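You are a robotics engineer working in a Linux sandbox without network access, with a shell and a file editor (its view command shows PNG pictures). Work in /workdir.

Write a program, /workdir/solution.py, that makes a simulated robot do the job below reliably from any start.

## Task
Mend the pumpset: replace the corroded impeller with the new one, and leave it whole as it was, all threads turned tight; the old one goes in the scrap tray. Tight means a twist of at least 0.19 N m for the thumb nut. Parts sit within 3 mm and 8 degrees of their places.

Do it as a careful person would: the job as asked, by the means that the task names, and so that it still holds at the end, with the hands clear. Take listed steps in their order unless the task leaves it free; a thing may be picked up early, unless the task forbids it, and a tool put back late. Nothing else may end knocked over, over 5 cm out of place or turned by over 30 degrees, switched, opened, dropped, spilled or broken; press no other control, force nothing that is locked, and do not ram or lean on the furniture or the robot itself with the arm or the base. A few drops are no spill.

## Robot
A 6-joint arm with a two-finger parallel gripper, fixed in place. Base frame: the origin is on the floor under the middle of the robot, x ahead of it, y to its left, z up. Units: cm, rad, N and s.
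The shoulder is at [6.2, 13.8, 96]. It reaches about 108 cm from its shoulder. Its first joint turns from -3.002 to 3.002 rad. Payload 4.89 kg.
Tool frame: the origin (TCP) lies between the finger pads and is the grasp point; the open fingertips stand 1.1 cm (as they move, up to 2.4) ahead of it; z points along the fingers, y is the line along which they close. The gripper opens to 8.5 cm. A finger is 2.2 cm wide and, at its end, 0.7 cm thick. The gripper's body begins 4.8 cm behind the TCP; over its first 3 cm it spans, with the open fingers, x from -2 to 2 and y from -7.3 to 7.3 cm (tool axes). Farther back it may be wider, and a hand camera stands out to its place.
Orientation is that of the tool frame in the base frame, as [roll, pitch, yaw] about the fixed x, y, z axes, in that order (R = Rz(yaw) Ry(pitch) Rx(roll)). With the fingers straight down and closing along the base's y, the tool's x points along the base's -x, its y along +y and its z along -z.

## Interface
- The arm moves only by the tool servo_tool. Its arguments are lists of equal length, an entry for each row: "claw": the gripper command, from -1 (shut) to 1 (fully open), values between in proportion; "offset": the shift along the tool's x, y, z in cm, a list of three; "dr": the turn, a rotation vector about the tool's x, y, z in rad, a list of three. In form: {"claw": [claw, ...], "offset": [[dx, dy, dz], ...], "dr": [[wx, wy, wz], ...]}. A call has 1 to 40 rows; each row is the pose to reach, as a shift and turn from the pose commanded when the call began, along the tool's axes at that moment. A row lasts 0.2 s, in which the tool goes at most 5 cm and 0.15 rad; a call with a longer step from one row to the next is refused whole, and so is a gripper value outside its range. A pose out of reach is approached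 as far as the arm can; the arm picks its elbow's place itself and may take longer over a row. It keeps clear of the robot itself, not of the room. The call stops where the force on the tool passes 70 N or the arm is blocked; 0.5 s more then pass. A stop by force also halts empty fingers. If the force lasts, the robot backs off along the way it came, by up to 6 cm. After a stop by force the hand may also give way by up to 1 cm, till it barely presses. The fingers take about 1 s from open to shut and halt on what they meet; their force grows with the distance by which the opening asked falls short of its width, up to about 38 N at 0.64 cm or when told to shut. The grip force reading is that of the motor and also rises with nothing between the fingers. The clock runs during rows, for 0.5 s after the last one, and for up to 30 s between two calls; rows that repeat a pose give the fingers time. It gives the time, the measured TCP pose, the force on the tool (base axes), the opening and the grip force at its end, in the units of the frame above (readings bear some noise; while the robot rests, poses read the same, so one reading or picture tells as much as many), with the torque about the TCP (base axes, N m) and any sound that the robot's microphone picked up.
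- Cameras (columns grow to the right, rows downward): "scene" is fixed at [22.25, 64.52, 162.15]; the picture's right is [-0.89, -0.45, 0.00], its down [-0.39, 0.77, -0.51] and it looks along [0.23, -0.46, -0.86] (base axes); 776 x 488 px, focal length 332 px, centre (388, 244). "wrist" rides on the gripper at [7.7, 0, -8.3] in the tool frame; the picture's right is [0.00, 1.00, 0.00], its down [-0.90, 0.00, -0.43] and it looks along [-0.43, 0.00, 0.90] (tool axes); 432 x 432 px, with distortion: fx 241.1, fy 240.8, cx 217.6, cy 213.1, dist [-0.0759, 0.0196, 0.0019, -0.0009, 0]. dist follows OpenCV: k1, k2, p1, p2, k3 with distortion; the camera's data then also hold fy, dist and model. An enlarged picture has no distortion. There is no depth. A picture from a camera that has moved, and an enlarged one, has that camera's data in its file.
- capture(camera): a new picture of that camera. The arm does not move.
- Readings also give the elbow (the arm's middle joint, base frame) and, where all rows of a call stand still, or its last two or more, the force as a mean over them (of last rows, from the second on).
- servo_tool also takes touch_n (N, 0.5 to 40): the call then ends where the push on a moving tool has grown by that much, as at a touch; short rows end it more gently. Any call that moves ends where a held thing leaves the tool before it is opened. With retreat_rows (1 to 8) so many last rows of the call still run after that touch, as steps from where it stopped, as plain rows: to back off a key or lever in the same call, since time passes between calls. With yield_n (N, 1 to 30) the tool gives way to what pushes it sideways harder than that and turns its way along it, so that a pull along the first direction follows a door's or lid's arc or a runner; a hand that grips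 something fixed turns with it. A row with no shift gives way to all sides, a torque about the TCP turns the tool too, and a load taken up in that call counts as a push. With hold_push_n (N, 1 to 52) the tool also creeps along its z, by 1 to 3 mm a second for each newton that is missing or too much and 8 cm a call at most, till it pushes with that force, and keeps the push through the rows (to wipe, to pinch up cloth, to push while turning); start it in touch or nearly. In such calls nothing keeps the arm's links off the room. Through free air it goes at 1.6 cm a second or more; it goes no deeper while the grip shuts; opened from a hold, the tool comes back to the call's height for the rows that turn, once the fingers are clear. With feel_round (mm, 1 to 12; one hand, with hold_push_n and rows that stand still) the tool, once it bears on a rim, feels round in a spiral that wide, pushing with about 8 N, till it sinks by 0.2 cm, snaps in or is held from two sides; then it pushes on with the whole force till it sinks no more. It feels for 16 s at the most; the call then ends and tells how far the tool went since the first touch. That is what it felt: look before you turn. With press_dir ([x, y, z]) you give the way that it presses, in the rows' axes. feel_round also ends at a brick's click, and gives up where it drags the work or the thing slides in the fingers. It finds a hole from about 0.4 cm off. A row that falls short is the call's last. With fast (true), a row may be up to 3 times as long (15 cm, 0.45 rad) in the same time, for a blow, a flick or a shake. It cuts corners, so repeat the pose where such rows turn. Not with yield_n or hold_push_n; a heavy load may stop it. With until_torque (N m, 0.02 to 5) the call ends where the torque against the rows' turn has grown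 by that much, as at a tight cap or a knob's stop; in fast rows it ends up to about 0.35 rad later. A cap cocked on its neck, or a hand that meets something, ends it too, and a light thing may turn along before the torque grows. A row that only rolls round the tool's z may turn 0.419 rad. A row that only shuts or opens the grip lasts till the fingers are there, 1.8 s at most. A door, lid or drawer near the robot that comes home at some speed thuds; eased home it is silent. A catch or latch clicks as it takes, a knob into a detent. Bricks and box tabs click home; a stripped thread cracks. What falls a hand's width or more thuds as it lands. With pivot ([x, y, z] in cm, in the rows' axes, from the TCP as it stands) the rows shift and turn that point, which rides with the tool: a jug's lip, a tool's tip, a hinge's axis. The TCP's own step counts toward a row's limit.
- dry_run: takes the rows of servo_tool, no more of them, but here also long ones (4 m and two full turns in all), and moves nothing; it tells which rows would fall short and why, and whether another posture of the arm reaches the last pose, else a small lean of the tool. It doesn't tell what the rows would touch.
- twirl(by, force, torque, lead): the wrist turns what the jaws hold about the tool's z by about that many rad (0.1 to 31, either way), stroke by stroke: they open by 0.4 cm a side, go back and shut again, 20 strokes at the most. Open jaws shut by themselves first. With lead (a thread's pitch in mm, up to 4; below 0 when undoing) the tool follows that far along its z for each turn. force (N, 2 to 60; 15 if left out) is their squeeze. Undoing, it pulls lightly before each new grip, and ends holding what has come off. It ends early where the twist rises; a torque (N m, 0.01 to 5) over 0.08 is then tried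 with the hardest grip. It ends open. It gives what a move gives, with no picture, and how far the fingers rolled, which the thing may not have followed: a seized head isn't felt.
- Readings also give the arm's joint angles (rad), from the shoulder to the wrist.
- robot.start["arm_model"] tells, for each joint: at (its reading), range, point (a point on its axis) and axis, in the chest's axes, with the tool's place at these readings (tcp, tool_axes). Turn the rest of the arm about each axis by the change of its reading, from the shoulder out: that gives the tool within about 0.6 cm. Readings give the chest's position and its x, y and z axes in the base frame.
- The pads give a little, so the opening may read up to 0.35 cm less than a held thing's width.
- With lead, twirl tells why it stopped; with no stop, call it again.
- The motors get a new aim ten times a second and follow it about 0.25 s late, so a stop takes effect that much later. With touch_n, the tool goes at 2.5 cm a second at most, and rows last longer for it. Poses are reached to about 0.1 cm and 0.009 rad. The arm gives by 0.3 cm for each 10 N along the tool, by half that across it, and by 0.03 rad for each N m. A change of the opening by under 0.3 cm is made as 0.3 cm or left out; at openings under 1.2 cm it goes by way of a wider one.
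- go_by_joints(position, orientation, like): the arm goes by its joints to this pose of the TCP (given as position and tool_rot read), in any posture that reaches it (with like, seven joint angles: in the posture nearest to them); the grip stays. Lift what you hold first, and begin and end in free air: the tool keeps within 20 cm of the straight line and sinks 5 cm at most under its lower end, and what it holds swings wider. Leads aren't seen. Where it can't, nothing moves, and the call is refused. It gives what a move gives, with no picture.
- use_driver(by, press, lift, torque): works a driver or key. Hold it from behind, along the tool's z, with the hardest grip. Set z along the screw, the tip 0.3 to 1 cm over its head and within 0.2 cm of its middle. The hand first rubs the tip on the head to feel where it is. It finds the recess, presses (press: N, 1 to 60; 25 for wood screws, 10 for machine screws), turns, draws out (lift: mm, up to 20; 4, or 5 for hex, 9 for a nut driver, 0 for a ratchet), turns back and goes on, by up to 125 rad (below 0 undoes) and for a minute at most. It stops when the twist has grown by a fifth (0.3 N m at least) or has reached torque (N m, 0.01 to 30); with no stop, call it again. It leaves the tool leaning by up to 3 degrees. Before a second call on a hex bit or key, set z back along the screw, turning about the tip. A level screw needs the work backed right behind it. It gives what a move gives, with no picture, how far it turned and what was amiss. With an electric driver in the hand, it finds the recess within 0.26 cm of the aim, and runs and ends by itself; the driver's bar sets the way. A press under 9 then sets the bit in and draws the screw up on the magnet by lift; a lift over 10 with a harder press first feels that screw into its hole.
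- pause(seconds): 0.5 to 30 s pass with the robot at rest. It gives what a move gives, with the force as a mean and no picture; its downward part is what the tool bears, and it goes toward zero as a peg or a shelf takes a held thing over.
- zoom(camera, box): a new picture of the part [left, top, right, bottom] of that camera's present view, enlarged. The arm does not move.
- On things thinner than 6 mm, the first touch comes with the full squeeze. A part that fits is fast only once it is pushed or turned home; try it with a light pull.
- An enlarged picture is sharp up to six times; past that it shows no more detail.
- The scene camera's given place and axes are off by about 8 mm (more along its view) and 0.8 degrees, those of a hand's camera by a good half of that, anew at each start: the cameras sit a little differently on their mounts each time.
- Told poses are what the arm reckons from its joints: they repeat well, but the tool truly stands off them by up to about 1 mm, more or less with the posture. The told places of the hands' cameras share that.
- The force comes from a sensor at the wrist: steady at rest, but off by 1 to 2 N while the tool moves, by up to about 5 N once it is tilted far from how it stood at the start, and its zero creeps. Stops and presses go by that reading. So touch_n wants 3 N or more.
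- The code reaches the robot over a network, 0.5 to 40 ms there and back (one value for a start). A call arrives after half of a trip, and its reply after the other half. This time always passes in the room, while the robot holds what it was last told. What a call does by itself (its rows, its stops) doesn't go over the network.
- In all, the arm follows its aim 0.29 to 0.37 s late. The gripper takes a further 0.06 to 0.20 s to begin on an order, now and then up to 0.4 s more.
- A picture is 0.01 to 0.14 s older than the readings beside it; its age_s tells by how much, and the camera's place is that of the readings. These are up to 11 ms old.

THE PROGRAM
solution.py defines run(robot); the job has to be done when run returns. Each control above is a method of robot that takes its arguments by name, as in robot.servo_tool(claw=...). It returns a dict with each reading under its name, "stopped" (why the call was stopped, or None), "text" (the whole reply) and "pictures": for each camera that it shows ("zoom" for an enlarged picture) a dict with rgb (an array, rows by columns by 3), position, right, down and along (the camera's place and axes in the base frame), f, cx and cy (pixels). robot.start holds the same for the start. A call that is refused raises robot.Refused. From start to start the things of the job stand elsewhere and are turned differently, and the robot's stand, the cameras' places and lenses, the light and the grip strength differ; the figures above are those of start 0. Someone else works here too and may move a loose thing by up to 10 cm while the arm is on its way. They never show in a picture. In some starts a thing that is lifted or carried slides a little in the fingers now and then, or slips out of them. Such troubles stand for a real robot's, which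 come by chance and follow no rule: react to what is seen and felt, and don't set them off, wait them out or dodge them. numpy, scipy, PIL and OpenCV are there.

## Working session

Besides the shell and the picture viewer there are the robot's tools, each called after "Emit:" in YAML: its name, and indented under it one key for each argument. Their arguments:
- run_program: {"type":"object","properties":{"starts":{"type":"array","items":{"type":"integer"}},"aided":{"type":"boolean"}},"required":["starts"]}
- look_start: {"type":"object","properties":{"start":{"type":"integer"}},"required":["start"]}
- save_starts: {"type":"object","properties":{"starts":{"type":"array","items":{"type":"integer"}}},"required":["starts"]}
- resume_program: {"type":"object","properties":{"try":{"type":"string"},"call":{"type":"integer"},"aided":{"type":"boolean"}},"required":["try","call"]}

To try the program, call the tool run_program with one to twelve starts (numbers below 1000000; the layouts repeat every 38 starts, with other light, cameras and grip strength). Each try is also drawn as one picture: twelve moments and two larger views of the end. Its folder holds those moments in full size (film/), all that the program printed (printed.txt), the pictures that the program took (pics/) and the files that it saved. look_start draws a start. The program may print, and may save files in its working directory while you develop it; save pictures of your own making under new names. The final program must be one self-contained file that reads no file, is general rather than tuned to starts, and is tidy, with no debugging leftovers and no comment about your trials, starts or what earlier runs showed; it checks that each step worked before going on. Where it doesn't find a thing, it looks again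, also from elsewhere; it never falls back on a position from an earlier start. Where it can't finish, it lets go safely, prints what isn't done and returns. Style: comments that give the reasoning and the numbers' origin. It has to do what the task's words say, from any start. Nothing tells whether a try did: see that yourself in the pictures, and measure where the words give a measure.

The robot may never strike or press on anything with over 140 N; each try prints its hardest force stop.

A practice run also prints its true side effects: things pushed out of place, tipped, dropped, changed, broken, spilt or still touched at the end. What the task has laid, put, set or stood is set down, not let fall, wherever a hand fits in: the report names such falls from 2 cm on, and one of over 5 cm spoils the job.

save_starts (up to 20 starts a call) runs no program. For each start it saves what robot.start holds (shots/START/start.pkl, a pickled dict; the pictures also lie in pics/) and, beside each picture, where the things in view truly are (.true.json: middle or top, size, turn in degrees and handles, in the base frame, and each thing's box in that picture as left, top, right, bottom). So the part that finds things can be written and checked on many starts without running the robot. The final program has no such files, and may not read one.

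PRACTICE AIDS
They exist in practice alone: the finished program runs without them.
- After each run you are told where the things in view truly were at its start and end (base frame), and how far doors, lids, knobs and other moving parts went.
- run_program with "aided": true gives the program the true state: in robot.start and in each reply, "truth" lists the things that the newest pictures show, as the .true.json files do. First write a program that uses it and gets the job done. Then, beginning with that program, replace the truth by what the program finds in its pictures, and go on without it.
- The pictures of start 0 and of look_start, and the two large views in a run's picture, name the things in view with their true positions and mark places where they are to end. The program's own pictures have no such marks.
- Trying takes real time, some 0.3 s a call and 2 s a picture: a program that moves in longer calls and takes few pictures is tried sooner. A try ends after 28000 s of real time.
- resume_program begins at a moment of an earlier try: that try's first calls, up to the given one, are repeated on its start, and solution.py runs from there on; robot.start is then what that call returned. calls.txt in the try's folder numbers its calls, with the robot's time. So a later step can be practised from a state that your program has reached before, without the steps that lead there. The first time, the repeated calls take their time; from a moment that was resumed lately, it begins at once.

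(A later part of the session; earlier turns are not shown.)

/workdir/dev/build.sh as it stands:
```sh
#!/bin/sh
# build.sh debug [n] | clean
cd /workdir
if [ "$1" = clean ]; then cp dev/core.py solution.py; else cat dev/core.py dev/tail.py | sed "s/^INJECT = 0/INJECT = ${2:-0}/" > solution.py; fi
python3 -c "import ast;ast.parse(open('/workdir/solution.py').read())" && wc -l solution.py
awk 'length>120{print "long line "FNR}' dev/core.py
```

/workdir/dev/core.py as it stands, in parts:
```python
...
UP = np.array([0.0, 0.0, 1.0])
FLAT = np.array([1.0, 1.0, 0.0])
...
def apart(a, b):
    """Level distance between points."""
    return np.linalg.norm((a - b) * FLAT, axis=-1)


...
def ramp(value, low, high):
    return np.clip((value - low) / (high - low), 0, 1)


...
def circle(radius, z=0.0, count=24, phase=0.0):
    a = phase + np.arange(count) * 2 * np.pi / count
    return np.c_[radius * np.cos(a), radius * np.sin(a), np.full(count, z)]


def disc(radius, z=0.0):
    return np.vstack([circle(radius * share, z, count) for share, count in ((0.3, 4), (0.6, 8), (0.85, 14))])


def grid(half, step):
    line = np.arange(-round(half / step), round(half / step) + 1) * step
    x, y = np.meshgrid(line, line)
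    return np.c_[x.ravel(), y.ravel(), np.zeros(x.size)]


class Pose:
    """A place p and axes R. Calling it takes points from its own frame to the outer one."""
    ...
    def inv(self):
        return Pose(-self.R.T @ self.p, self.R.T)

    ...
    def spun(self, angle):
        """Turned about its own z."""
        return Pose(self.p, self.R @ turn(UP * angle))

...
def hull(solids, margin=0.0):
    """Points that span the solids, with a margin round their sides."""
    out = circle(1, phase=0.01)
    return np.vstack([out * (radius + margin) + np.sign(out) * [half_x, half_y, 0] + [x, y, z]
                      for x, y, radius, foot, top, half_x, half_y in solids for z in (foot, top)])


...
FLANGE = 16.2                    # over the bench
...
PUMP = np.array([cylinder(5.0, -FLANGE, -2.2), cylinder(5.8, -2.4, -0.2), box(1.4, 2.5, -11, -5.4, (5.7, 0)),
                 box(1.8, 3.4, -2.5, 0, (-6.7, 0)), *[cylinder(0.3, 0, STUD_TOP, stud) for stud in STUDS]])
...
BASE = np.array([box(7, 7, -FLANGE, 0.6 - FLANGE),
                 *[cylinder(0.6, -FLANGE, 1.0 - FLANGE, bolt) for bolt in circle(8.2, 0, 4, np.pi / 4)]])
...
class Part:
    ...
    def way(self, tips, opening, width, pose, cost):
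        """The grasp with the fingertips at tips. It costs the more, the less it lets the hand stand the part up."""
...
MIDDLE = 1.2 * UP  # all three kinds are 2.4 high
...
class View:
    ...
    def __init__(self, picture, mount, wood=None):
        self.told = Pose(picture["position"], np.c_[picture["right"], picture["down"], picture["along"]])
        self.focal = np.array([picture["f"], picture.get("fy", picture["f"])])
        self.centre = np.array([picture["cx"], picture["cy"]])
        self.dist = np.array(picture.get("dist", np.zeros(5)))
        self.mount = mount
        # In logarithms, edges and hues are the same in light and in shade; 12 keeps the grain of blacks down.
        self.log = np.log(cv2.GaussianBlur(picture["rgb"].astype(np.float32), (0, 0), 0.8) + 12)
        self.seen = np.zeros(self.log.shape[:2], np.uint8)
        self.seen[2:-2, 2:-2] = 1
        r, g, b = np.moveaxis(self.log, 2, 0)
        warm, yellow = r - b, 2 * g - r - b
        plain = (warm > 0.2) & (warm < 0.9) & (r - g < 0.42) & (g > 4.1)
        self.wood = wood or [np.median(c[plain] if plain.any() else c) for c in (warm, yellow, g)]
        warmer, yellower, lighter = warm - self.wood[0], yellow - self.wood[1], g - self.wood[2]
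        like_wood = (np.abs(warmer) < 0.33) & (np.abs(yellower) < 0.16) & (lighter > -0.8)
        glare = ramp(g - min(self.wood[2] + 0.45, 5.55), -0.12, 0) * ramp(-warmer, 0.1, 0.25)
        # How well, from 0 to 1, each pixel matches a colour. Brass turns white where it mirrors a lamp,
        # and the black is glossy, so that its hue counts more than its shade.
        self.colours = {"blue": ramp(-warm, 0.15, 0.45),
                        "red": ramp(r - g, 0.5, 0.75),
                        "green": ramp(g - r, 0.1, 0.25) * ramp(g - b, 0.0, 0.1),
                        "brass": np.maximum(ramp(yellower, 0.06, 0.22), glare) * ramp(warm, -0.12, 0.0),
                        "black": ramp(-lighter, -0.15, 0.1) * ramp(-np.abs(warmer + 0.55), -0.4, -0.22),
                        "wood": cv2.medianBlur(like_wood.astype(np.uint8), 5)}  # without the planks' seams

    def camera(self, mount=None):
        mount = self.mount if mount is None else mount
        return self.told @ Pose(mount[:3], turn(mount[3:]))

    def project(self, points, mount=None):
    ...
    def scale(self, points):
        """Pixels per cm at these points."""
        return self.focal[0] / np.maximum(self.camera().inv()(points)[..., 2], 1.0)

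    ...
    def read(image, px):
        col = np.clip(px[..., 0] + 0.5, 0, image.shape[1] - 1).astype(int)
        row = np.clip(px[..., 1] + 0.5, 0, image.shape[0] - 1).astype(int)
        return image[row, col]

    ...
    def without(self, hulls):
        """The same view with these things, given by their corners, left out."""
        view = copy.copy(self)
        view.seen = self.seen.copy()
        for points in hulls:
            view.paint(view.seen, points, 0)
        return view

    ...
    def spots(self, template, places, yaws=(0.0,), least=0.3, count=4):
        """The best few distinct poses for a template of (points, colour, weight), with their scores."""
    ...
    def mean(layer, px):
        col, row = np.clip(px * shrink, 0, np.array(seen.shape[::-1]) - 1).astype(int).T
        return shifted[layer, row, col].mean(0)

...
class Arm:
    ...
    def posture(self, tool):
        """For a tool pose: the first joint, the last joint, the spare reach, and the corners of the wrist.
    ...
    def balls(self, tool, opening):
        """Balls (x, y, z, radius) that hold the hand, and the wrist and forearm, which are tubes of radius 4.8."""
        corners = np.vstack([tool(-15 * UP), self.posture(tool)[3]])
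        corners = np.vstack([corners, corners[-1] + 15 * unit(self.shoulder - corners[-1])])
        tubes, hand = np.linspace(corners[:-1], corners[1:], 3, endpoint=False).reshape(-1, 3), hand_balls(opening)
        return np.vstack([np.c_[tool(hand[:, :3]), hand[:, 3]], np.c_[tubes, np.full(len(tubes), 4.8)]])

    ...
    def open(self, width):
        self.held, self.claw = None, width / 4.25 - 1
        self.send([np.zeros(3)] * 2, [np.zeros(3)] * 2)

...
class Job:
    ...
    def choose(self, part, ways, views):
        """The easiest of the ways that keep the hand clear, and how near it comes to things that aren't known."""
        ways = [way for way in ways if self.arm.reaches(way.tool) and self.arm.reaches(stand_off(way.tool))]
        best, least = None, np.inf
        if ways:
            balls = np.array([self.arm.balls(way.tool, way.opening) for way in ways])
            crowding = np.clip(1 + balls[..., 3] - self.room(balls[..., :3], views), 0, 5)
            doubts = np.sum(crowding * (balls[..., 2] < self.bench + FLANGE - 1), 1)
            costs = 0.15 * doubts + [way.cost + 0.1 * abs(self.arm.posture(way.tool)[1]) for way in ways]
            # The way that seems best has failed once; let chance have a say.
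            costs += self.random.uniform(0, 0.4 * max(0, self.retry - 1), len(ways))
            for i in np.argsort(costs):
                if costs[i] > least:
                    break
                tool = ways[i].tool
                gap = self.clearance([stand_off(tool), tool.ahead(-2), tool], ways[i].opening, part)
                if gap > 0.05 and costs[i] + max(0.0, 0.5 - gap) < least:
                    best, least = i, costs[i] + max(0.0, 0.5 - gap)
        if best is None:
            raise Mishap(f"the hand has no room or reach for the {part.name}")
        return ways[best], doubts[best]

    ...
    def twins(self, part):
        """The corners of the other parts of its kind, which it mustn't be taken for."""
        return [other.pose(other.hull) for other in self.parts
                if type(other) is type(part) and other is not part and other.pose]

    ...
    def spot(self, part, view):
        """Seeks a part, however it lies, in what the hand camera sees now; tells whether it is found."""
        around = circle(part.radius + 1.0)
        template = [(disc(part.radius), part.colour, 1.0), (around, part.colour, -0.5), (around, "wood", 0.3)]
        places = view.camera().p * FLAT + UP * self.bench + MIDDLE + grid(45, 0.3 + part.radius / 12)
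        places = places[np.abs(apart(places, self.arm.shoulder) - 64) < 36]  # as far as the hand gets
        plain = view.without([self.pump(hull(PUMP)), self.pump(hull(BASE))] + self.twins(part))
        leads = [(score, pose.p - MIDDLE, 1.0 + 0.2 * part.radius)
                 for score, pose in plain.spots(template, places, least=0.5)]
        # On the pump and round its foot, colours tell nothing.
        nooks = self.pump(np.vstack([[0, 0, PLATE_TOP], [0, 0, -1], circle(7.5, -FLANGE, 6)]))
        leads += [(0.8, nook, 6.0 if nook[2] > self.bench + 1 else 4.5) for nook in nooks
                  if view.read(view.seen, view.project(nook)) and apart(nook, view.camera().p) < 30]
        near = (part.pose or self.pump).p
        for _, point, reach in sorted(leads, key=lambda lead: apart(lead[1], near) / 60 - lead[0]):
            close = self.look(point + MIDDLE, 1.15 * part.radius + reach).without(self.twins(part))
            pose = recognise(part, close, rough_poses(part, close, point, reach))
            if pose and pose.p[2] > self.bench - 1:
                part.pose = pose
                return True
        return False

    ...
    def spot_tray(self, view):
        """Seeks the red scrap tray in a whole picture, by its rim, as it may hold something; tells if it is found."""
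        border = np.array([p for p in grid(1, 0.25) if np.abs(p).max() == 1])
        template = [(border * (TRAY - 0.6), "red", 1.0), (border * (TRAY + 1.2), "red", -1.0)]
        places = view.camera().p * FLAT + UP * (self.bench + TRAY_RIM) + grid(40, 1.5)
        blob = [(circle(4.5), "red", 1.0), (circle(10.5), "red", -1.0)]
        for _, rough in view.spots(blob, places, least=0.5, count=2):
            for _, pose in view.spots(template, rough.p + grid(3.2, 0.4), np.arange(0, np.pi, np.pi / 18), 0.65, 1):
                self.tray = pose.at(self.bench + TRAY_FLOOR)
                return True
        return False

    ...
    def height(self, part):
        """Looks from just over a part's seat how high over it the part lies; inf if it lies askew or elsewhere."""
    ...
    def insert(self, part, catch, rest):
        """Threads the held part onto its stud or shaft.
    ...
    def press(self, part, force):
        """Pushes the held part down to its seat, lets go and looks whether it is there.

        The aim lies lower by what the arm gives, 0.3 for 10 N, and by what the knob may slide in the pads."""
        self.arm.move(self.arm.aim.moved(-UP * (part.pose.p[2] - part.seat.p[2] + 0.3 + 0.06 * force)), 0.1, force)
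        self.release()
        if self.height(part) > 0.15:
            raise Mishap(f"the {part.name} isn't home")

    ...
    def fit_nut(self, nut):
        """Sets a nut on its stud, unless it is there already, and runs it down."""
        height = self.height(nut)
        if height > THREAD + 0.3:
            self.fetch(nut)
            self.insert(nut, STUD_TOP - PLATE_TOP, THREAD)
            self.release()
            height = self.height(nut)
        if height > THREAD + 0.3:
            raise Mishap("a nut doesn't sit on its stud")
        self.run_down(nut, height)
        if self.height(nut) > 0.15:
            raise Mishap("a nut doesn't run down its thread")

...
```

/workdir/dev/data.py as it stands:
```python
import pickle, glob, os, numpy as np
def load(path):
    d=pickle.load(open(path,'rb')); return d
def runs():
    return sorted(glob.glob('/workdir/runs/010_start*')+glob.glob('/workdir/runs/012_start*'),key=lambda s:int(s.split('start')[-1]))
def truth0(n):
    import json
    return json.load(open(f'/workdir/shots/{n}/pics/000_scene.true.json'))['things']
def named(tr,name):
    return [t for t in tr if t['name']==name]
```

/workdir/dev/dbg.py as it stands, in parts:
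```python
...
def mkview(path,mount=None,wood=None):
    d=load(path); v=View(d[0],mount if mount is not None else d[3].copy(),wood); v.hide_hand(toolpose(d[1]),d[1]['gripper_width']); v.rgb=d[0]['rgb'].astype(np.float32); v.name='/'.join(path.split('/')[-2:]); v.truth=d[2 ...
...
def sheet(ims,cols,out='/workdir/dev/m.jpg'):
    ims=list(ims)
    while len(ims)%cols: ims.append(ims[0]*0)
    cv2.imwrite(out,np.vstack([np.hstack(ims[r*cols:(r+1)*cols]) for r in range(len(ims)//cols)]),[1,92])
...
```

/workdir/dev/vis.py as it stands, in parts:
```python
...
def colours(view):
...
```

View /workdir/dev/m.jpg

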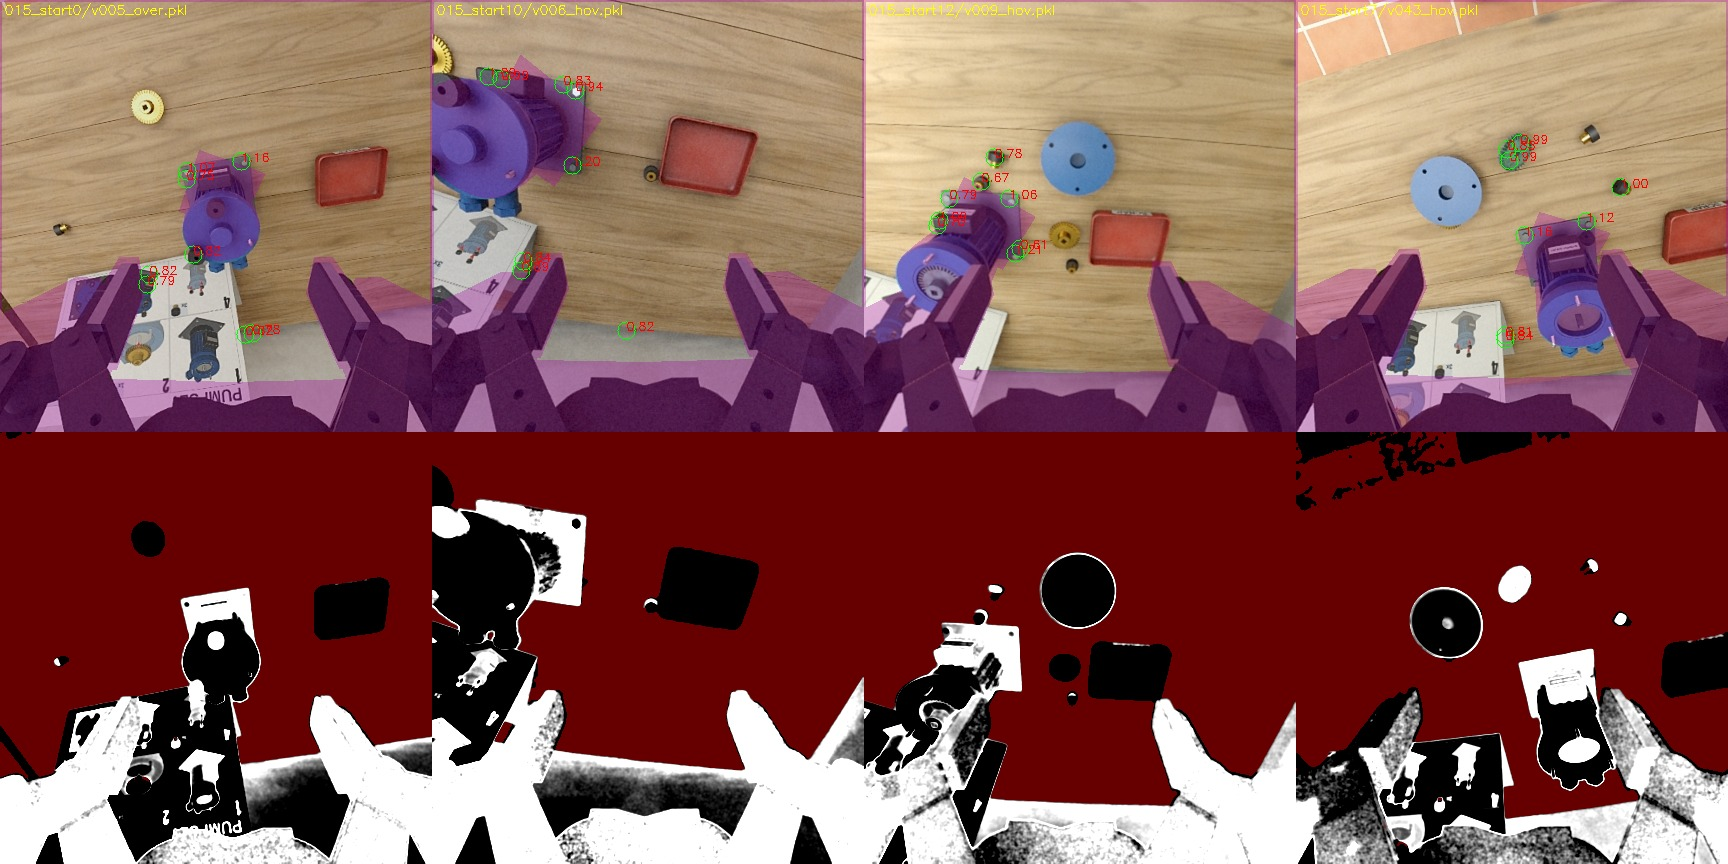

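```bash
cd /workdir; cat > dev/t_spot.py <<'E'
import sys; sys.path.insert(0,'dev')
from dbg import *
import glob, pickle
K={'thumb nut':(Nut,'black'),'pump cover':(Cover,'blue'),'corroded impeller':(Impeller,'green'),'new impeller':(Impeller,'brass')}
W=eval(sys.argv[1])
res={k:[] for k in K}
for run in sorted(glob.glob('runs/015_start*')):
    p,R,m=pickle.load(open(run+'/pump.pkl','rb')); pump=Pose(p,R); bench=p[2]-FLANGE
    pump=max((pump.spun(k*2*np.pi/3) for k in range(3)),key=lambda q:-q.R[:,0]@p)
    for f in sorted(glob.glob(run+'/v*_hov.pkl')+glob.glob(run+'/v*_over.pkl')):
        v=mkview(f); plain=v.without([pump(hull(PUMP,.3)),pump(hull(BASE,.3))])
        for nm,(cls,col) in K.items():
            part=cls(nm,col); all_=[t for t in v.truth or [] if t['name']==nm]
            ts=[t for t in all_ if 70<t['centre'][2]<80 and apart(np.array(t['centre']),p)>11 and plain.read(plain.seen,plain.project(t['centre']+circle(part.radius))).mean()>.9]
            if not ts: continue
            around=circle(part.radius+1.0); d=disc(part.radius)
            template=[(d,col,W[0]),(d,'wood',W[1]),(around,col,W[2]),(around,'wood',W[3])]
            places=v.camera().p*FLAT+UP*bench+MIDDLE+grid(45,0.3+part.radius/12)
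            sp=plain.spots(template,places,least=0.3,count=10)
            for t in ts:
                c=np.array(t['centre'])
                mine=[(s,q) for s,q in sp if not any(o is not t and np.linalg.norm(v.project(np.array(o['centre']))-v.project(q.p))<v.scale(np.array(o['centre']))*2.2 for o in all_)]
                hit=[(i,s,apart(q.p,c)) for i,(s,q) in enumerate(mine) if apart(q.p,c)<2+.2*part.radius]
                res[nm].append((hit[0] if hit else (9,0,9))+(f[9:],t['tilt'],sum(s>W[4] for s,_ in mine)))
for k,o in res.items():
    print(k,len(o),'rank',np.bincount([x[0] for x in o]),'score',np.percentile([x[1] for x in o],[5,10,20,50]),'err',np.percentile([x[2] for x in o],[50,80,90]),'n',np.mean([x[5] for x in o]).round(1))
    if len(sys.argv)>2:
        for x in [x for x in o if x[0]>3 or x[1]<W[4] or x[2]>1.3+(k=='pump cover')][:8]: print('   ',x[0],'%.2f %.2f'%x[1:3],*x[3:])
E
(python3 dev/t_spot.py "[.7,-.5,-.5,.7,.6]" v > /tmp/o1 & python3 dev/t_spot.py "[.6,-.8,-.6,.8,.5]" >/tmp/o2 & python3 dev/t_spot.py "[1,-.5,-1,.7,.6]" > /tmp/o3; wait); cat /tmp/o1 /tmp/o2 /tmp/o3; nproc
```

```text
thumb nut 155 rank [88 27  6  4  4  2  5  0  1 18] score [0.    0.    0.616 0.773] err [0.387 0.581 9.   ] n 4.5
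    9 0.00 9.00 start0/v015_over.pkl 90 1
    9 0.00 9.00 start0/v025_over.pkl 90 0
    9 0.00 9.00 start0/v032_over.pkl 90 0
    9 0.00 9.00 start10/v009_hov.pkl 180 6
    1 0.54 0.97 start10/v016_hov.pkl 180 0
    3 0.58 0.51 start10/v025_over.pkl 180 2
    5 0.64 0.33 start10/v029_hov.pkl 180 7
    4 0.62 0.28 start10/v036_over.pkl 180 6
pump cover 24 rank [23  0  0  0  0  0  0  0  0  1] score [1.212 1.304 1.311 1.399] err [0.263 0.398 0.598] n 1.0
    9 0.00 9.00 start10/v044_hov.pkl 0 0
corroded impeller 4 rank [4] score [1.073 1.078 1.087 1.184] err [0.464 0.587 0.663] n 1.0
new impeller 83 rank [78  3  0  0  0  0  0  0  0  2] score [0.568 0.71  1.177 1.395] err [0.378 0.573 0.7  ] n 1.3
    9 0.00 9.00 start13/v012_hov.pkl 0 0
    0 1.31 1.31 start14/v027_hov.pkl 0 1
    0 0.57 0.45 start7/v032_over.pkl 0 0
    0 0.54 0.06 start7/v033_hov.pkl 0 0
    0 0.58 0.41 start7/v036_hov.pkl 0 0
    9 0.34 0.27 start7/v043_hov.pkl 0 1
    1 0.54 0.68 start7/v046_hov.pkl 0 1
    1 0.57 0.13 start7/v049_hov.pkl 0 1
thumb nut 155 rank [107  18   5   1   3   5   1   0   0  15] score [0.    0.517 0.642 0.798] err [0.384 0.59  0.74 ] n 5.5
pump cover 24 rank [23  0  0  0  0  0  0  0  0  1] score [1.185 1.292 1.299 1.399] err [0.263 0.407 0.598] n 1.3
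corroded impeller 4 rank [4] score [1.048 1.052 1.061 1.165] err [0.409 0.46  0.472] n 1.5
new impeller 83 rank [78  2  1  0  0  0  1  0  0  1] score [0.588 0.686 1.095 1.394] err [0.378 0.543 0.717] n 1.8
thumb nut 155 rank [84 24  8  7  8  0  4  1  1 18] score [0.    0.    0.671 0.875] err [0.387 0.582 9.   ] n 5.9
pump cover 24 rank [23  0  0  0  0  0  0  0  0  1] score [1.511 1.6   1.61  1.699] err [0.263 0.398 0.598] n 1.0
corroded impeller 4 rank [4] score [1.274 1.281 1.295 1.42 ] err [0.464 0.587 0.663] n 1.0
new impeller 83 rank [78  3  0  0  0  0  0  0  0  2] score [0.65  0.837 1.443 1.69 ] err [0.381 0.565 0.695] n 1.6
2
```

```bash
cd /workdir; python3 - <<'E'
s=open('dev/core.py').read()
def rep(a,b):
    global s
    assert s.count(a)==1,(a,s.count(a))
    s=s.replace(a,b)
rep('''        around = circle(part.radius + 1.0)
        template = [(disc(part.radius), part.colour, 1.0), (around, part.colour, -0.5), (around, "wood", 0.3)]
''','''        inside, around = disc(part.radius), circle(part.radius + 1.0)
        template = [(inside, part.colour, 0.6), (around, part.colour, -0.6), (inside, "wood", -0.8),
                    (around, "wood", 0.8)]
''')
rep("view.without([self.pump(hull(PUMP)), self.pump(hull(BASE))] + self.twins(part))","view.without([self.pump(hull(solids, 0.3)) for solids in (PUMP, BASE)] + self.twins(part))")
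rep("plain.spots(template, places, least=0.5)]","plain.spots(template, places, least=0.45, count=6)]")
open('dev/core.py','w').write(s)
E
cat > dev/t_tray.py <<'E'
import sys; sys.path.insert(0,'dev')
from dbg import *
import glob, time
for run in sorted(glob.glob('runs/014_start*')):
    j=Job.__new__(Job); j.bench=74.0; out=[]; vs=[]
    for f in sorted(glob.glob(run+'/v*.pkl')):
        d=load(f)
        if not ('dist' in d[0] and np.any(d[0]['dist'])) or not d[3].any(): continue
        v=mkview(f); j.tray=None; vs.append((f,v,j.spot_tray(v) and j.tray))
    P=np.array([t.p for _,_,t in vs if t]); m=np.median(P,0)
    miss=[f[-8:-4] for f,v,t in vs if not t and v.read(v.seen,v.project(m+circle(6))).mean()>.9]
    print(run[9:],len(P),'spread',np.percentile(apart(P,m),[50,90,100]).round(2),'miss',len(miss),miss[:4])
E
python3 dev/t_tray.py; sh dev/build.sh debug
```

```text
start1 8 spread [0.52 1.33 2.56] miss 0 []
start15 19 spread [0.27 0.62 1.48] miss 0 []
start19 19 spread [0.13 0.32 0.53] miss 4 ['v174', 'v207', 'v240', 'v273']
start20 10 spread [0.32 0.56 0.78] miss 0 []
start22 16 spread [0.19 0.35 0.54] miss 3 ['v189', 'v221', 'v253']
start29 18 spread [0.44 0.61 1.53] miss 0 []
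start3 34 spread [0.31 0.84 1.47] miss 0 []
start32 24 spread [0.13 0.23 0.3 ] miss 4 ['v178', 'v215', 'v252', 'v289']
start36 10 spread [0.3  0.63 0.82] miss 0 []
start6 19 spread [0.3  0.54 0.64] miss 0 []
start8 23 spread [0.3  0.58 2.15] miss 0 []
start9 19 spread [0.33 0.57 0.71] miss 16 ['v171', 'v196', 'v200', 'v205']
1389 solution.py
```

```bash
cd /workdir; cat > /tmp/a.py <<'E'
import sys; sys.path.insert(0,'dev')
from dbg import *
fs='014_start9/v171 014_start9/v196 014_start19/v174 014_start22/v189'.split()
vs=[mkview('runs/'+f+'.pkl') for f in fs]
sheet([cv2.resize(v.rgb[...,::-1].astype(np.uint8),(360,360)) for v in vs]+[cv2.resize(np.dstack([v.colours['red']*255]*3).astype(np.uint8),(360,360)) for v in vs],4)
E
python3 /tmp/a.py
```

```text
(no output)
```

View /workdir/dev/m.jpg

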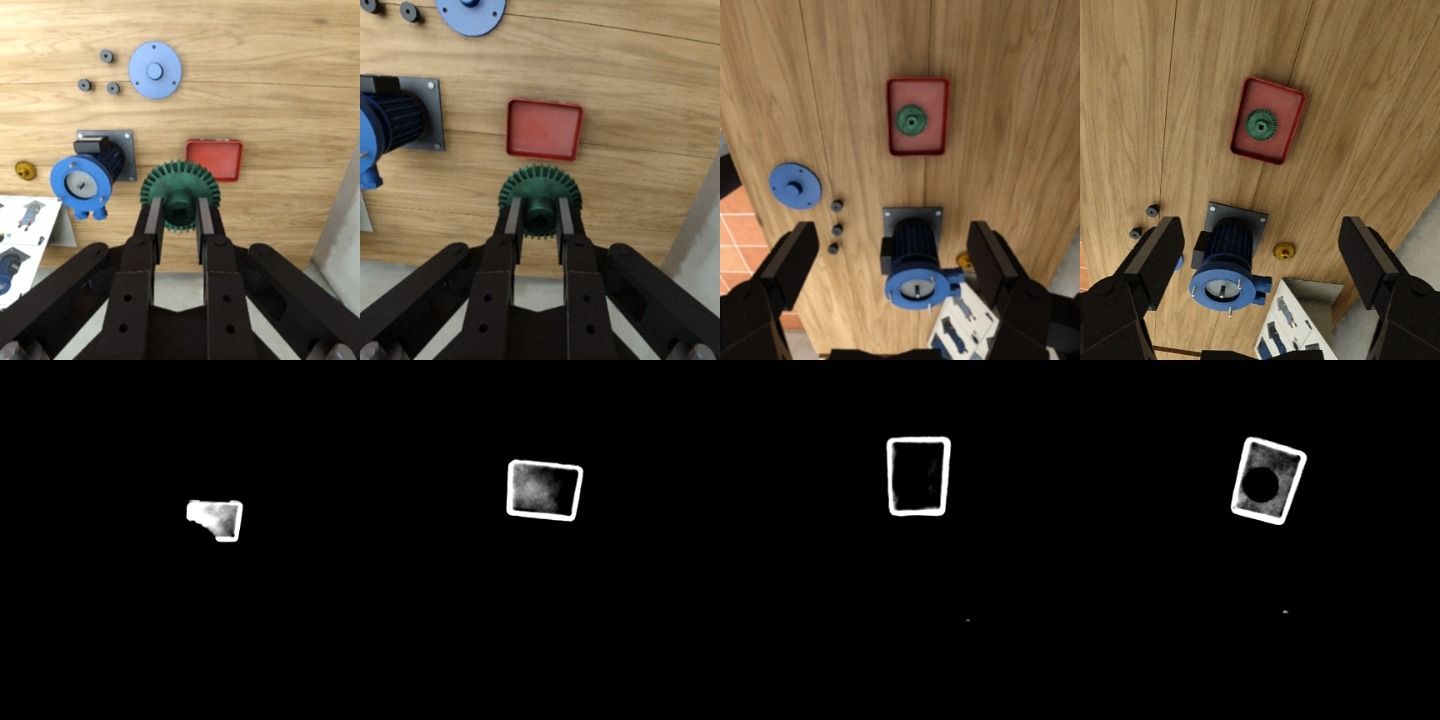

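```bash
cd /workdir; python3 - <<'E'
s=open('dev/core.py').read()
def rep(a,b):
    global s
    assert s.count(a)==1,(a,s.count(a))
    s=s.replace(a,b)
rep('''"red": ramp(r - g, 0.5, 0.75),''','''"red": ramp(-yellower, 0.35, 0.55) * ramp(r - g, 0.2, 0.35),''')
rep('''blob = [(circle(4.5), "red", 1.0), (circle(10.5), "red", -1.0)]''','''blob = [(np.vstack([circle(4.5), circle(5.2)]), "red", 1.0), (circle(10.5), "red", -1.0)]''')
rep("view.spots(blob, places, least=0.5, count=2)","view.spots(blob, places, least=0.25, count=3)")
open('dev/core.py','w').write(s)
E
python3 dev/t_tray.py; sh dev/build.sh debug
```

```text
start1 7 spread [0.37 0.59 0.68] miss 0 []
start15 19 spread [0.25 0.67 1.63] miss 0 []
start19 23 spread [0.16 0.35 0.49] miss 0 []
start20 11 spread [0.3  0.45 0.67] miss 0 []
start22 19 spread [0.18 0.37 0.43] miss 0 []
start29 18 spread [0.4  0.68 1.53] miss 0 []
start3 33 spread [0.29 0.88 1.62] miss 0 []
start32 28 spread [0.15 0.27 0.38] miss 0 []
start36 10 spread [0.34 0.54 0.79] miss 0 []
start6 19 spread [0.25 0.54 0.65] miss 0 []
start8 22 spread [0.27 0.51 2.16] miss 0 []
start9 32 spread [0.3  0.58 0.71] miss 3 ['v205', 'v252', 'v298']
1389 solution.py
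```

Emit:
run_program:
  starts: [0,19,3]
  aided: true

```text
start 0: the program ran to its end; ended at 917 s after 430 calls; force stops 0; side effects: none; picture: runs/016_start0/film.png
truly, at the start (base frame, cm): new impeller middle [59.9, 38.3, 75.2], turned 145.0 degrees; pump cover middle [66.1, 59.1, 91.4], turned -45.0 degrees; thumb nut middle [62.8, 55.7, 92.1], turned -45.0 degrees; thumb nut middle [70.6, 57.9, 92.1], turned -45.0 degrees; thumb nut middle [64.9, 63.6, 92.1], turned -45.0 degrees; scrap tray top [47.3, 78.5, 74.4], turned -45.0 degrees
truly, at the end (base frame, cm): pump cover middle [66.1, 59.1, 91.4], turned -165.0 degrees; thumb nut middle [62.8, 55.7, 92.1], turned 102.0 degrees; thumb nut middle [70.6, 57.9, 92.1], turned 67.0 degrees; thumb nut middle [64.9, 63.6, 92.1], turned 152.0 degrees; corroded impeller middle [47.1, 77.9, 75.6], turned -22.0 degrees; scrap tray top [47.3, 78.5, 74.4], turned -45.0 degrees; leaflet middle [98.2, 61.6, 87.3], turned -41.0 degrees; scrap tray middle [47.3, 78.5, 75.2], turned -45.0 degrees
The pumpset is mended.

start 19: the program ran to its end; ended at 1015 s after 469 calls; force stops 0; side effects: none; picture: runs/016_start19/film.png
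truly, at the start (base frame, cm): new impeller middle [103.3, -5.4, 75.2], turned -98.0 degrees; pump cover middle [88.5, 5.0, 91.4], turned -90.0 degrees; thumb nut middle [83.8, 5.0, 92.1], turned -90.0 degrees; thumb nut middle [90.9, 0.9, 92.1], turned -90.0 degrees; thumb nut middle [90.9, 9.1, 92.1], turned -90.0 degrees; scrap tray top [89.0, 32.0, 74.4], turned -90.0 degrees
truly, at the end (base frame, cm): pump cover middle [88.6, 5.0, 91.4], turned -90.0 degrees; thumb nut middle [83.8, 5.0, 92.1], turned 56.0 degrees; thumb nut middle [90.9, 0.9, 92.1], turned 27.0 degrees; thumb nut middle [90.9, 9.1, 92.1], turned -1.0 degrees; corroded impeller middle [88.5, 31.8, 75.6], turned -78.0 degrees; scrap tray top [89.0, 32.0, 74.4], turned -90.0 degrees; scrap tray middle [89.0, 32.0, 75.2], turned -90.0 degrees
The pumpset is mended.

start 3: the program ran to its end; ended at 927 s after 436 calls; force stops 0; side effects: none; picture: runs/016_start3/film.png
truly, at the start (base frame, cm): new impeller middle [66.0, 48.8, 75.2], turned -123.0 degrees; pump cover middle [55.5, 62.6, 91.4], turned -45.0 degrees; thumb nut middle [52.2, 59.3, 92.1], turned -45.0 degrees; thumb nut middle [60.0, 61.4, 92.1], turned -45.0 degrees; thumb nut middle [54.3, 67.1, 92.1], turned -45.0 degrees; scrap tray top [36.8, 82.0, 74.4], turned -45.0 degrees
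truly, at the end (base frame, cm): pump cover middle [55.5, 62.7, 91.4], turned -45.0 degrees; thumb nut middle [52.2, 59.3, 92.1], turned 160.0 degrees; thumb nut middle [60.0, 61.4, 92.1], turned 118.0 degrees; thumb nut middle [54.3, 67.1, 92.1], turned 161.0 degrees; corroded impeller middle [36.7, 81.4, 75.6], turned -29.0 degrees; scrap tray top [36.8, 82.0, 74.4], turned -45.0 degrees; scrap tray middle [36.8, 82.0, 75.2], turned -45.0 degrees
press the new impeller home: the new impeller is no longer where it was
The pumpset is mended.
```

```bash
cd /workdir; grep -v '^ *[0-9.]*    #[0-9]' runs/016_start0/log.txt | grep -v ' > ' | grep -E 'choose|track|transit.*[a-z]$|height|press' | cut -c1-200 | sed 's/| est.*err/err/' | head -90
```

```text
  54.7 < height 0.043 err [0.02, 0.09, 0.05]
 133.3 < choose [Way(P(54.18 47.02 76.98 y-144.8 l-0.5) w2.5 c0.00 roll -0.04 skew 1) 0.000] err [-0.09, -0.02, 0.04]
 133.3    # transit 98.0 thumb nut
 150.8 < height 0.061 err [0.08, 0.03, 0.07]
 228.9 < choose [Way(P(48.16 45.03 77.00 y-176.6 l-0.2) w2.5 c0.00 roll 0.55 skew 0) 0.000] err [-0.05, -0.06, 0.04]
 228.9    # transit 97.9 thumb nut
 247.4 < height 0.119 err [-0.01, 0.06, 0.13]
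 317.0 < choose [Way(P(50.16 52.03 77.01 y-141.3 l-0.1) w2.5 c0.00 roll 0.00 skew 0) 0.000] err [-0.07, -0.01, 0.16]
 317.0    # transit 97.2 thumb nut
 336.4 < track True err [0.07, 0.02, 0.02]
 336.4 < choose [Way(P(66.17 59.12 93.58 y-150.0 l-0.0) w3.3 c-0.65 roll 0.10 skew 0) 0.000] err [0.07, 0.02, 0.02]
 340.3 < track True err [0.06, 0.02, 0.02]
 350.5 < choose [Way(P(49.20 35.05 77.32 y75.0 l-0.1) w3.3 c0.00 roll 2.28 skew 0) 0.963] err [0.08, 0.08, 0.07]
 350.5    # transit 97.1 cover
 374.9 < track True err [0.05, 0.03, 0.09]
 378.0 < track True err [0.05, 0.04, 0.09]
 378.0 < choose [Way(P(66.15 59.14 92.73 y-150.0 l-0.0) w2.2 c-0.65 roll 0.10 skew 0) 0.000] err [0.05, 0.04, 0.09]
 382.3 < track True err [0.05, 0.02, 0.07]
 392.6    # transit 97.2 corroded impeller
 396.6 < choose [Way(P(47.08 77.90 77.91 y-126.5 l-0.5) w2.2 c0.00 roll 0.00 skew 0) 0.000] err [0.02, 0.02, 0.11]
 396.6    # transit 97.3 corroded impeller
 413.7 < track True err [0.12, 0.02, 0.14]
 418.8 < track True err [0.11, -0.02, 0.06]
 418.8 < choose [Way(P(60.01 38.28 77.50 y-150.0 l-0.0) w2.2 c-0.65 roll -0.10 skew 0) 0.000] err [0.11, -0.02, 0.06]
 424.9 < track True err [0.07, 0.01, 0.05]
 435.0    # transit 97.1 new impeller
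 459.8 < height -0.027 err [0.06, 0.03, 0.06]
 459.8 < press  err [0.06, 0.03, 0.06]
 464.6 < track True err [0.1, 0.08, 0.04]
 464.6 < choose [Way(P(49.40 35.08 77.41 y165.0 l-0.0) w3.3 c-0.65 roll 0.71 skew 0) 0.000] err [0.1, 0.08, 0.04]
 471.3 < track True err [0.04, 0.09, 0.01]
 481.7    # transit 97.1 cover
 502.9 < height 0.002 err [0.09, 0.04, 0.01]
 502.9 < press  err [0.09, 0.04, 0.01]
 502.9 < height inf err [0.02, 0.04, 0.18]
 506.9 < track True err [0.06, 0.01, 0.37]
 506.9 < choose [Way(P(54.26 46.91 77.29 y-150.0 l-0.0) w2.5 c-1.25 roll 0.06 skew 0) 0.000] err [0.06, 0.01, 0.37]
 512.5 < track True err [0.05, 0.07, 0.13]
 522.4    # transit 97.2 thumb nut
 537.1 < height 0.665 err [0.02, 0.09, 0.08]
 618.5 < height 0.079 err [0.02, 0.08, 0.09]
 618.5 < height inf err [-0.03, -0.01, 0.23]
 622.7 < track True err [0.08, -0.05, 0.32]
 622.7 < choose [Way(P(48.28 45.25 77.25 y-150.0 l-0.0) w2.5 c-1.25 roll 0.09 skew 0) 0.000] err [0.08, -0.05, 0.32]
 628.8 < track True err [0.07, -0.02, 0.11]
 638.4    # transit 97.9 thumb nut
 654.5 < height 0.627 err [0.08, 0.02, 0.04]
 738.8 < height 0.017 err [0.07, 0.03, 0.03]
 738.8 < height inf err [-0.05, 0.03, 0.11]
 743.2 < track True err [0.03, 0.03, 0.2]
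 743.2 < choose [Way(P(50.23 52.13 77.12 y-135.0 l-0.0) w2.5 c-1.25 roll -0.11 skew 0) 0.000] err [0.03, 0.03, 0.2]
 748.8 < track True err [0.0, 0.08, 0.07]
 758.5    # transit 98.0 thumb nut
 773.8 < height 0.671 err [-0.0, 0.06, 0.08]
 849.2 < height 0.078 err [0.01, 0.05, 0.09]
```

```bash
cd /workdir; grep -B14 -A8 ' ! take' runs/016_start3/log.txt | cut -c1-220; grep -c "touch_n': 12" runs/016_start*/log.txt
```

```text
 395.7    #177 zoom [180, 121, 252, 193]
 395.7      fit [0.954 P(66.16 48.86 73.98 y149.0 l0.3)]
 395.7 < track True | est P(66.15 48.86 74.02 y148.1 l0.0) true c[66.0, 48.8, 75.2] y-123.0 t0 err [0.15, 0.06, 0.02]
 395.7 < find view | est P(66.15 48.86 74.02 y148.1 l0.0) true c[66.0, 48.8, 75.2] y-123.0 t0 err [0.15, 0.06, 0.02]
 395.7 > choose [new impeller  [view]]
 395.7 < choose [Way(P(66.15 48.86 77.46 y-150.0 l-0.0) w2.2 c-0.65 roll -0.01 skew 0) 0.000] | est P(66.15 48.86 74.02 y148.1 l0.0) true c[66.0, 48.8, 75.2] y-123.0 t0 err [0.15, 0.06, 0.02]
 398.1    #178 rows 2  p [66.12, 48.91, 104.9] F [-1.1, 1.0, -0.3] M [-0.13, -0.16, 0.0] w 3.08 j6 -0.01  
 398.1    # transit 96.1 
 399.8    #179 rows 5  p [66.18, 48.78, 95.96] F [-0.6, 0.9, 0.3] M [-0.11, -0.07, -0.01] w 3.08 j6 -0.01  
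 401.8    #180 rows 7  p [66.13, 48.86, 81.35] F [-0.3, 0.4, 0.1] M [-0.05, -0.03, -0.02] w 3.08 j6 -0.01  
 401.8 > track [new impeller]
 401.8    #181 zoom [146, 161, 284, 299]
 401.8      fit [0.058 P(66.22 48.94 73.83 y-136.7 l4.6)]
 401.8 < track False | est P(66.15 48.86 74.02 y148.1 l0.0) true c[60.7, 44.6, 75.2] y-127.0 t0 err [5.45, 4.26, 0.02]
 401.8 ! take Mishap('the new impeller is no longer where it was')
 401.8 ! fetch Mishap('the new impeller is no longer where it was')
 401.8 ! fit_new Mishap('the new impeller is no longer where it was')
 401.8    TRUTH [('new impeller', [60.7, 44.6, 75.2], 0), ('pump cover', [34.5, 54.6, 75.2], 0), ('thumb nut', [43.5, 50.7, 75.2], 0), ('thumb nut', [41.7, 44.7, 75.2], 0), ('thumb nut', [48.7, 46.6, 75.2], 0), ('scrap t
 401.8 > back_off []
 404.6    #182 rows 9 {'touch_n': 30} p [66.11, 48.85, 84.34] F [-0.8, 0.9, -0.5] M [-0.11, -0.12, -0.03] w 3.08 j6 -0.01  
 404.6 < back_off 
 404.6 > fit_new []
 404.6 > fetch [new impeller]
runs/016_start0/log.txt:1
runs/016_start19/log.txt:4
runs/016_start3/log.txt:1
```

```bash
cd /workdir; python3 - <<'E'
s=open('dev/core.py').read()
def rep(a,b):
    global s
    assert s.count(a)==1,(a,s.count(a))
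    s=s.replace(a,b)
rep('''            doubts = np.sum(crowding * (balls[..., 2] < self.bench + FLANGE - 1), 1)
            costs = 0.15 * doubts + [way.cost + 0.1 * abs(self.arm.posture(way.tool)[1]) for way in ways]
''','''            # Well before the pump, what isn't bench is the floor beyond its edge, or something low.
            front, _, level = np.moveaxis(self.pump.inv()(balls[..., :3]), 2, 0)
            doubts = np.sum(crowding * (level < np.where(front > 12, 6 - FLANGE, -1)), 1)
            costs = 0.15 * doubts + [way.cost + 0.2 * abs(self.arm.posture(way.tool)[1]) for way in ways]
''')
rep('''        if self.height(part) > 0.15:''','''        if self.height(part) > 0.2:''')
rep('''        if self.height(nut) > 0.15:''','''        if self.height(nut) > 0.25:''')
open('dev/core.py','w').write(s)
E
sh dev/build.sh debug 3; grep -B1 "touch_n': 12" runs/016_start19/log.txt | cut -c1-150
```

```text
1391 solution.py
 444.9    #202 rows 3  p [89.88, -4.76, 107.33] F [-0.2, 0.0, 0.2] M [0.02, -0.03, -0.02] w 3.12 j6 -1.81  
 449.1    #203 rows 12 {'touch_n': 12} p [97.65, -4.29, 107.33] F [-0.4, -0.4, 0.4] M [0.06, -0.04, 0.02] w 3.12 j6 -2.80  
 460.0    #204 rows 10 {'touch_n': 12} p [101.62, -4.41, 83.07] F [-0.3, -0.1, 1.2] M [0.05, 0.03, 0.01] w 3.12 j6 -2.79  
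--
 471.8    # transit 109.4 new impeller
 484.4    #212 rows 10 {'touch_n': 12} p [96.77, -4.39, 109.43] F [-0.3, -0.4, -1.1] M [0.06, -0.02, 0.01] w 2.2 j6 -2.80  
--
 589.1 > press [cover 12]
 591.4    #272 rows 12 {'touch_n': 12} p [88.65, 4.94, 93.59] F [-1.1, -0.6, -1.5] M [0.1, -0.17, 0.0] w 3.28 j6 -0.09 stopped in row 8: the force on 
```

Emit:
run_program:
  starts: [1,6,8,9,15,22]
  aided: true

```text
start 1: the program ran to its end; ended at 1071 s after 525 calls; force stops 0; side effects: none; picture: runs/017_start1/film.png
truly, at the start (base frame, cm): new impeller middle [74.4, 16.2, 75.2], turned 160.0 degrees; pump cover middle [58.5, 20.0, 91.4], turned -90.0 degrees; thumb nut middle [53.8, 20.0, 92.1], turned -90.0 degrees; thumb nut middle [60.9, 15.9, 92.1], turned -90.0 degrees; thumb nut middle [60.8, 24.1, 92.1], turned -90.0 degrees; scrap tray top [59.0, 47.0, 74.4], turned -90.0 degrees
truly, at the end (base frame, cm): pump cover middle [58.5, 19.9, 91.4], turned -90.0 degrees; thumb nut middle [53.8, 20.0, 92.1], turned 78.0 degrees; thumb nut middle [60.8, 15.9, 92.1], turned 113.0 degrees; thumb nut middle [42.7, 17.6, 75.2], turned -147.0 degrees; corroded impeller middle [58.4, 46.3, 75.6], turned -88.0 degrees; scrap tray top [59.0, 47.0, 74.4], turned -90.0 degrees; scrap tray middle [59.0, 47.0, 75.2], turned -90.0 degrees
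put the old impeller in the scrap tray: the corroded impeller slipped out of the fingers
put the old impeller in the scrap tray: the corroded impeller slipped out of the fingers
press the new impeller home: the new impeller is no longer where it was
press the new impeller home: the new impeller slipped out of the fingers
run on nut 3: the thumb nut slipped out of the fingers
run on nut 3: the hand has no room or reach for the thumb nut
run on nut 3: the hand has no room or reach for the thumb nut
run on nut 3: the hand has no room or reach for the thumb nut
run on nut 3: the hand has no room or reach for the thumb nut
run on nut 3: the hand has no room or reach for the thumb nut
run on nut 3: the hand has no room or reach for the thumb nut
Not done: run on nut 3; tighten nut 1; tighten nut 2; tighten nut 3; check the closed pump

start 6: the program ran to its end; ended at 903 s after 487 calls; force stops 0; side effects: none; picture: runs/017_start6/film.png
truly, at the start (base frame, cm): new impeller middle [81.6, 51.4, 75.2], turned 75.0 degrees; pump cover middle [66.1, 59.0, 91.4], turned -45.0 degrees; thumb nut middle [62.8, 55.7, 92.1], turned -45.0 degrees; thumb nut middle [70.7, 57.8, 92.1], turned -45.0 degrees; thumb nut middle [64.9, 63.6, 92.1], turned -45.0 degrees; scrap tray top [47.4, 78.5, 74.4], turned -45.0 degrees
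truly, at the end (base frame, cm): pump cover middle [66.1, 59.1, 91.4], turned -45.0 degrees; thumb nut middle [61.6, 51.5, 75.2], turned 41.0 degrees; thumb nut middle [50.0, 51.0, 75.2], turned 111.0 degrees; thumb nut middle [59.0, 42.1, 75.2], turned 157.0 degrees; corroded impeller middle [46.8, 77.6, 75.6], turned -25.0 degrees; scrap tray top [47.4, 78.5, 74.4], turned -45.0 degrees
take off nut 1: the thumb nut slipped out of the fingers
put the old impeller in the scrap tray: the corroded impeller slipped out of the fingers
press the new impeller home: the new impeller slipped out of the fingers
press the new impeller home: the new impeller is no longer where it was
press the new impeller home: the new impeller is no longer where it was
press the new impeller home: the new impeller is no longer where it was
run on nut 1: the thumb nut slipped out of the fingers
run on nut 1: the thumb nut slipped out of the fingers
run on nut 1: the hand has no room or reach for the thumb nut
run on nut 1: the hand has no room or reach for the thumb nut
run on nut 1: the hand has no room or reach for the thumb nut
run on nut 1: the hand has no room or reach for the thumb nut
run on nut 1: the hand has no room or reach for the thumb nut
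Not done: run on nut 1; run on nut 2; run on nut 3; tighten nut 1; tighten nut 2; tighten nut 3; check the closed pump

start 8: the program ran to its end; ended at 1254 s after 630 calls; force stops 0; side effects: none; picture: runs/017_start8/film.png
truly, at the start (base frame, cm): new impeller middle [57.0, 42.9, 75.2], turned 176.0 degrees; pump cover middle [52.0, 59.0, 91.4], turned -45.0 degrees; thumb nut middle [48.6, 55.7, 92.1], turned -45.0 degrees; thumb nut middle [56.5, 57.8, 92.1], turned -45.0 degrees; thumb nut middle [50.8, 63.6, 92.1], turned -45.0 degrees; scrap tray top [33.2, 78.5, 74.4], turned -45.0 degrees
truly, at the end (base frame, cm): pump cover middle [51.9, 59.1, 91.4], turned -45.0 degrees; thumb nut middle [50.8, 63.6, 92.1], turned -135.0 degrees; thumb nut middle [56.5, 57.8, 92.1], turned 90.0 degrees; thumb nut middle [48.6, 55.7, 92.1], turned 144.0 degrees; corroded impeller middle [32.9, 77.8, 75.6], turned 61.0 degrees; scrap tray top [33.2, 78.5, 74.4], turned -45.0 degrees; leaflet middle [80.0, 62.5, 87.3], turned -52.0 degrees; scrap tray middle [33.2, 78.5, 75.2], turned -45.0 degrees
take off the cover: the cover slipped out of the fingers
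put the old impeller in the scrap tray: the corroded impeller slipped out of the fingers
put the old impeller in the scrap tray: the corroded impeller slipped out of the fingers
run on nut 1: the thumb nut slipped out of the fingers
The pumpset is mended.

start 9: the program ran to its end; ended at 1357 s after 708 calls; force stops 0; side effects: none; picture: runs/017_start9/film.png
truly, at the start (base frame, cm): new impeller middle [85.7, 38.0, 75.2], turned 9.0 degrees; pump cover middle [66.1, 52.0, 91.4], turned -45.0 degrees; thumb nut middle [62.8, 48.6, 92.1], turned -45.0 degrees; thumb nut middle [70.7, 50.8, 92.1], turned -45.0 degrees; thumb nut middle [64.9, 56.5, 92.1], turned -45.0 degrees; scrap tray top [47.4, 71.4, 74.4], turned -45.0 degrees
truly, at the end (base frame, cm): pump cover middle [66.1, 52.1, 91.4], turned -45.0 degrees; thumb nut middle [62.8, 48.6, 92.1], turned 88.0 degrees; thumb nut middle [70.7, 50.8, 92.1], turned -42.0 degrees; thumb nut middle [64.9, 56.5, 92.1], turned 74.0 degrees; corroded impeller middle [46.9, 70.7, 75.6], turned -128.0 degrees; scrap tray top [47.5, 71.6, 74.4], turned -47.0 degrees; scrap tray middle [47.5, 71.6, 75.2], turned -47.0 degrees
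take off the cover: the cover slipped out of the fingers
put the old impeller in the scrap tray: the corroded impeller slipped out of the fingers
put the old impeller in the scrap tray: the corroded impeller slipped out of the fingers
put the cover back: the cover slipped out of the fingers
run on nut 2: the thumb nut slipped out of the fingers
run on nut 2: the thumb nut is no longer where it was
run on nut 2: the thumb nut is no longer where it was
run on nut 2: the thumb nut is no longer where it was
The pumpset is mended.

start 15: the program ran to its end; ended at 1327 s after 980 calls; force stops 0; side effects: none; picture: runs/017_start15/film.png
truly, at the start (base frame, cm): new impeller middle [70.9, 57.3, 75.2], turned -51.0 degrees; pump cover middle [55.5, 62.6, 91.4], turned -45.0 degrees; thumb nut middle [52.2, 59.3, 92.1], turned -45.0 degrees; thumb nut middle [60.0, 61.4, 92.1], turned -45.0 degrees; thumb nut middle [54.3, 67.1, 92.1], turned -45.0 degrees; scrap tray top [36.8, 82.0, 74.4], turned -45.0 degrees
truly, at the end (base frame, cm): 
press the new impeller home: the new impeller slipped out of the fingers
press the new impeller home: the new impeller slipped out of the fingers
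press the new impeller home: the new impeller slipped out of the fingers
run on nut 3: the thumb nut slipped out of the fingers
run on nut 3: the hand has no room or reach for the thumb nut
run on nut 3: the thumb nut is nowhere to be seen
run on nut 3: the thumb nut is nowhere to be seen
run on nut 3: the thumb nut is nowhere to be seen
run on nut 3: the hand has no room or reach for the thumb nut
run on nut 3: the thumb nut is nowhere to be seen
Not done: run on nut 3; tighten nut 1; tighten nut 2; tighten nut 3; check the closed pump

start 22: the program ran to its end; ended at 1139 s after 572 calls; force stops 0; side effects: none; picture: runs/017_start22/film.png
truly, at the start (base frame, cm): new impeller middle [87.6, 22.0, 75.2], turned -179.0 degrees; pump cover middle [73.5, 25.0, 91.4], turned -90.0 degrees; thumb nut middle [68.8, 25.0, 92.1], turned -90.0 degrees; thumb nut middle [75.9, 20.9, 92.1], turned -90.0 degrees; thumb nut middle [75.9, 29.1, 92.1], turned -90.0 degrees; scrap tray top [74.0, 52.0, 74.4], turned -90.0 degrees
truly, at the end (base frame, cm): pump cover middle [73.6, 25.0, 91.4], turned -90.0 degrees; thumb nut middle [68.8, 25.0, 92.1], turned 105.0 degrees; thumb nut middle [75.9, 20.9, 92.1], turned 178.0 degrees; thumb nut middle [75.9, 29.1, 92.1], turned 132.0 degrees; corroded impeller middle [73.3, 51.6, 75.6], turned -76.0 degrees; scrap tray top [74.0, 52.0, 74.4], turned -90.0 degrees; scrap tray middle [74.0, 52.0, 75.2], turned -90.0 degrees
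take off nut 2: the thumb nut slipped out of the fingers
take off nut 3: the thumb nut slipped out of the fingers
take off nut 3: the thumb nut slipped out of the fingers
The pumpset is mended.
```

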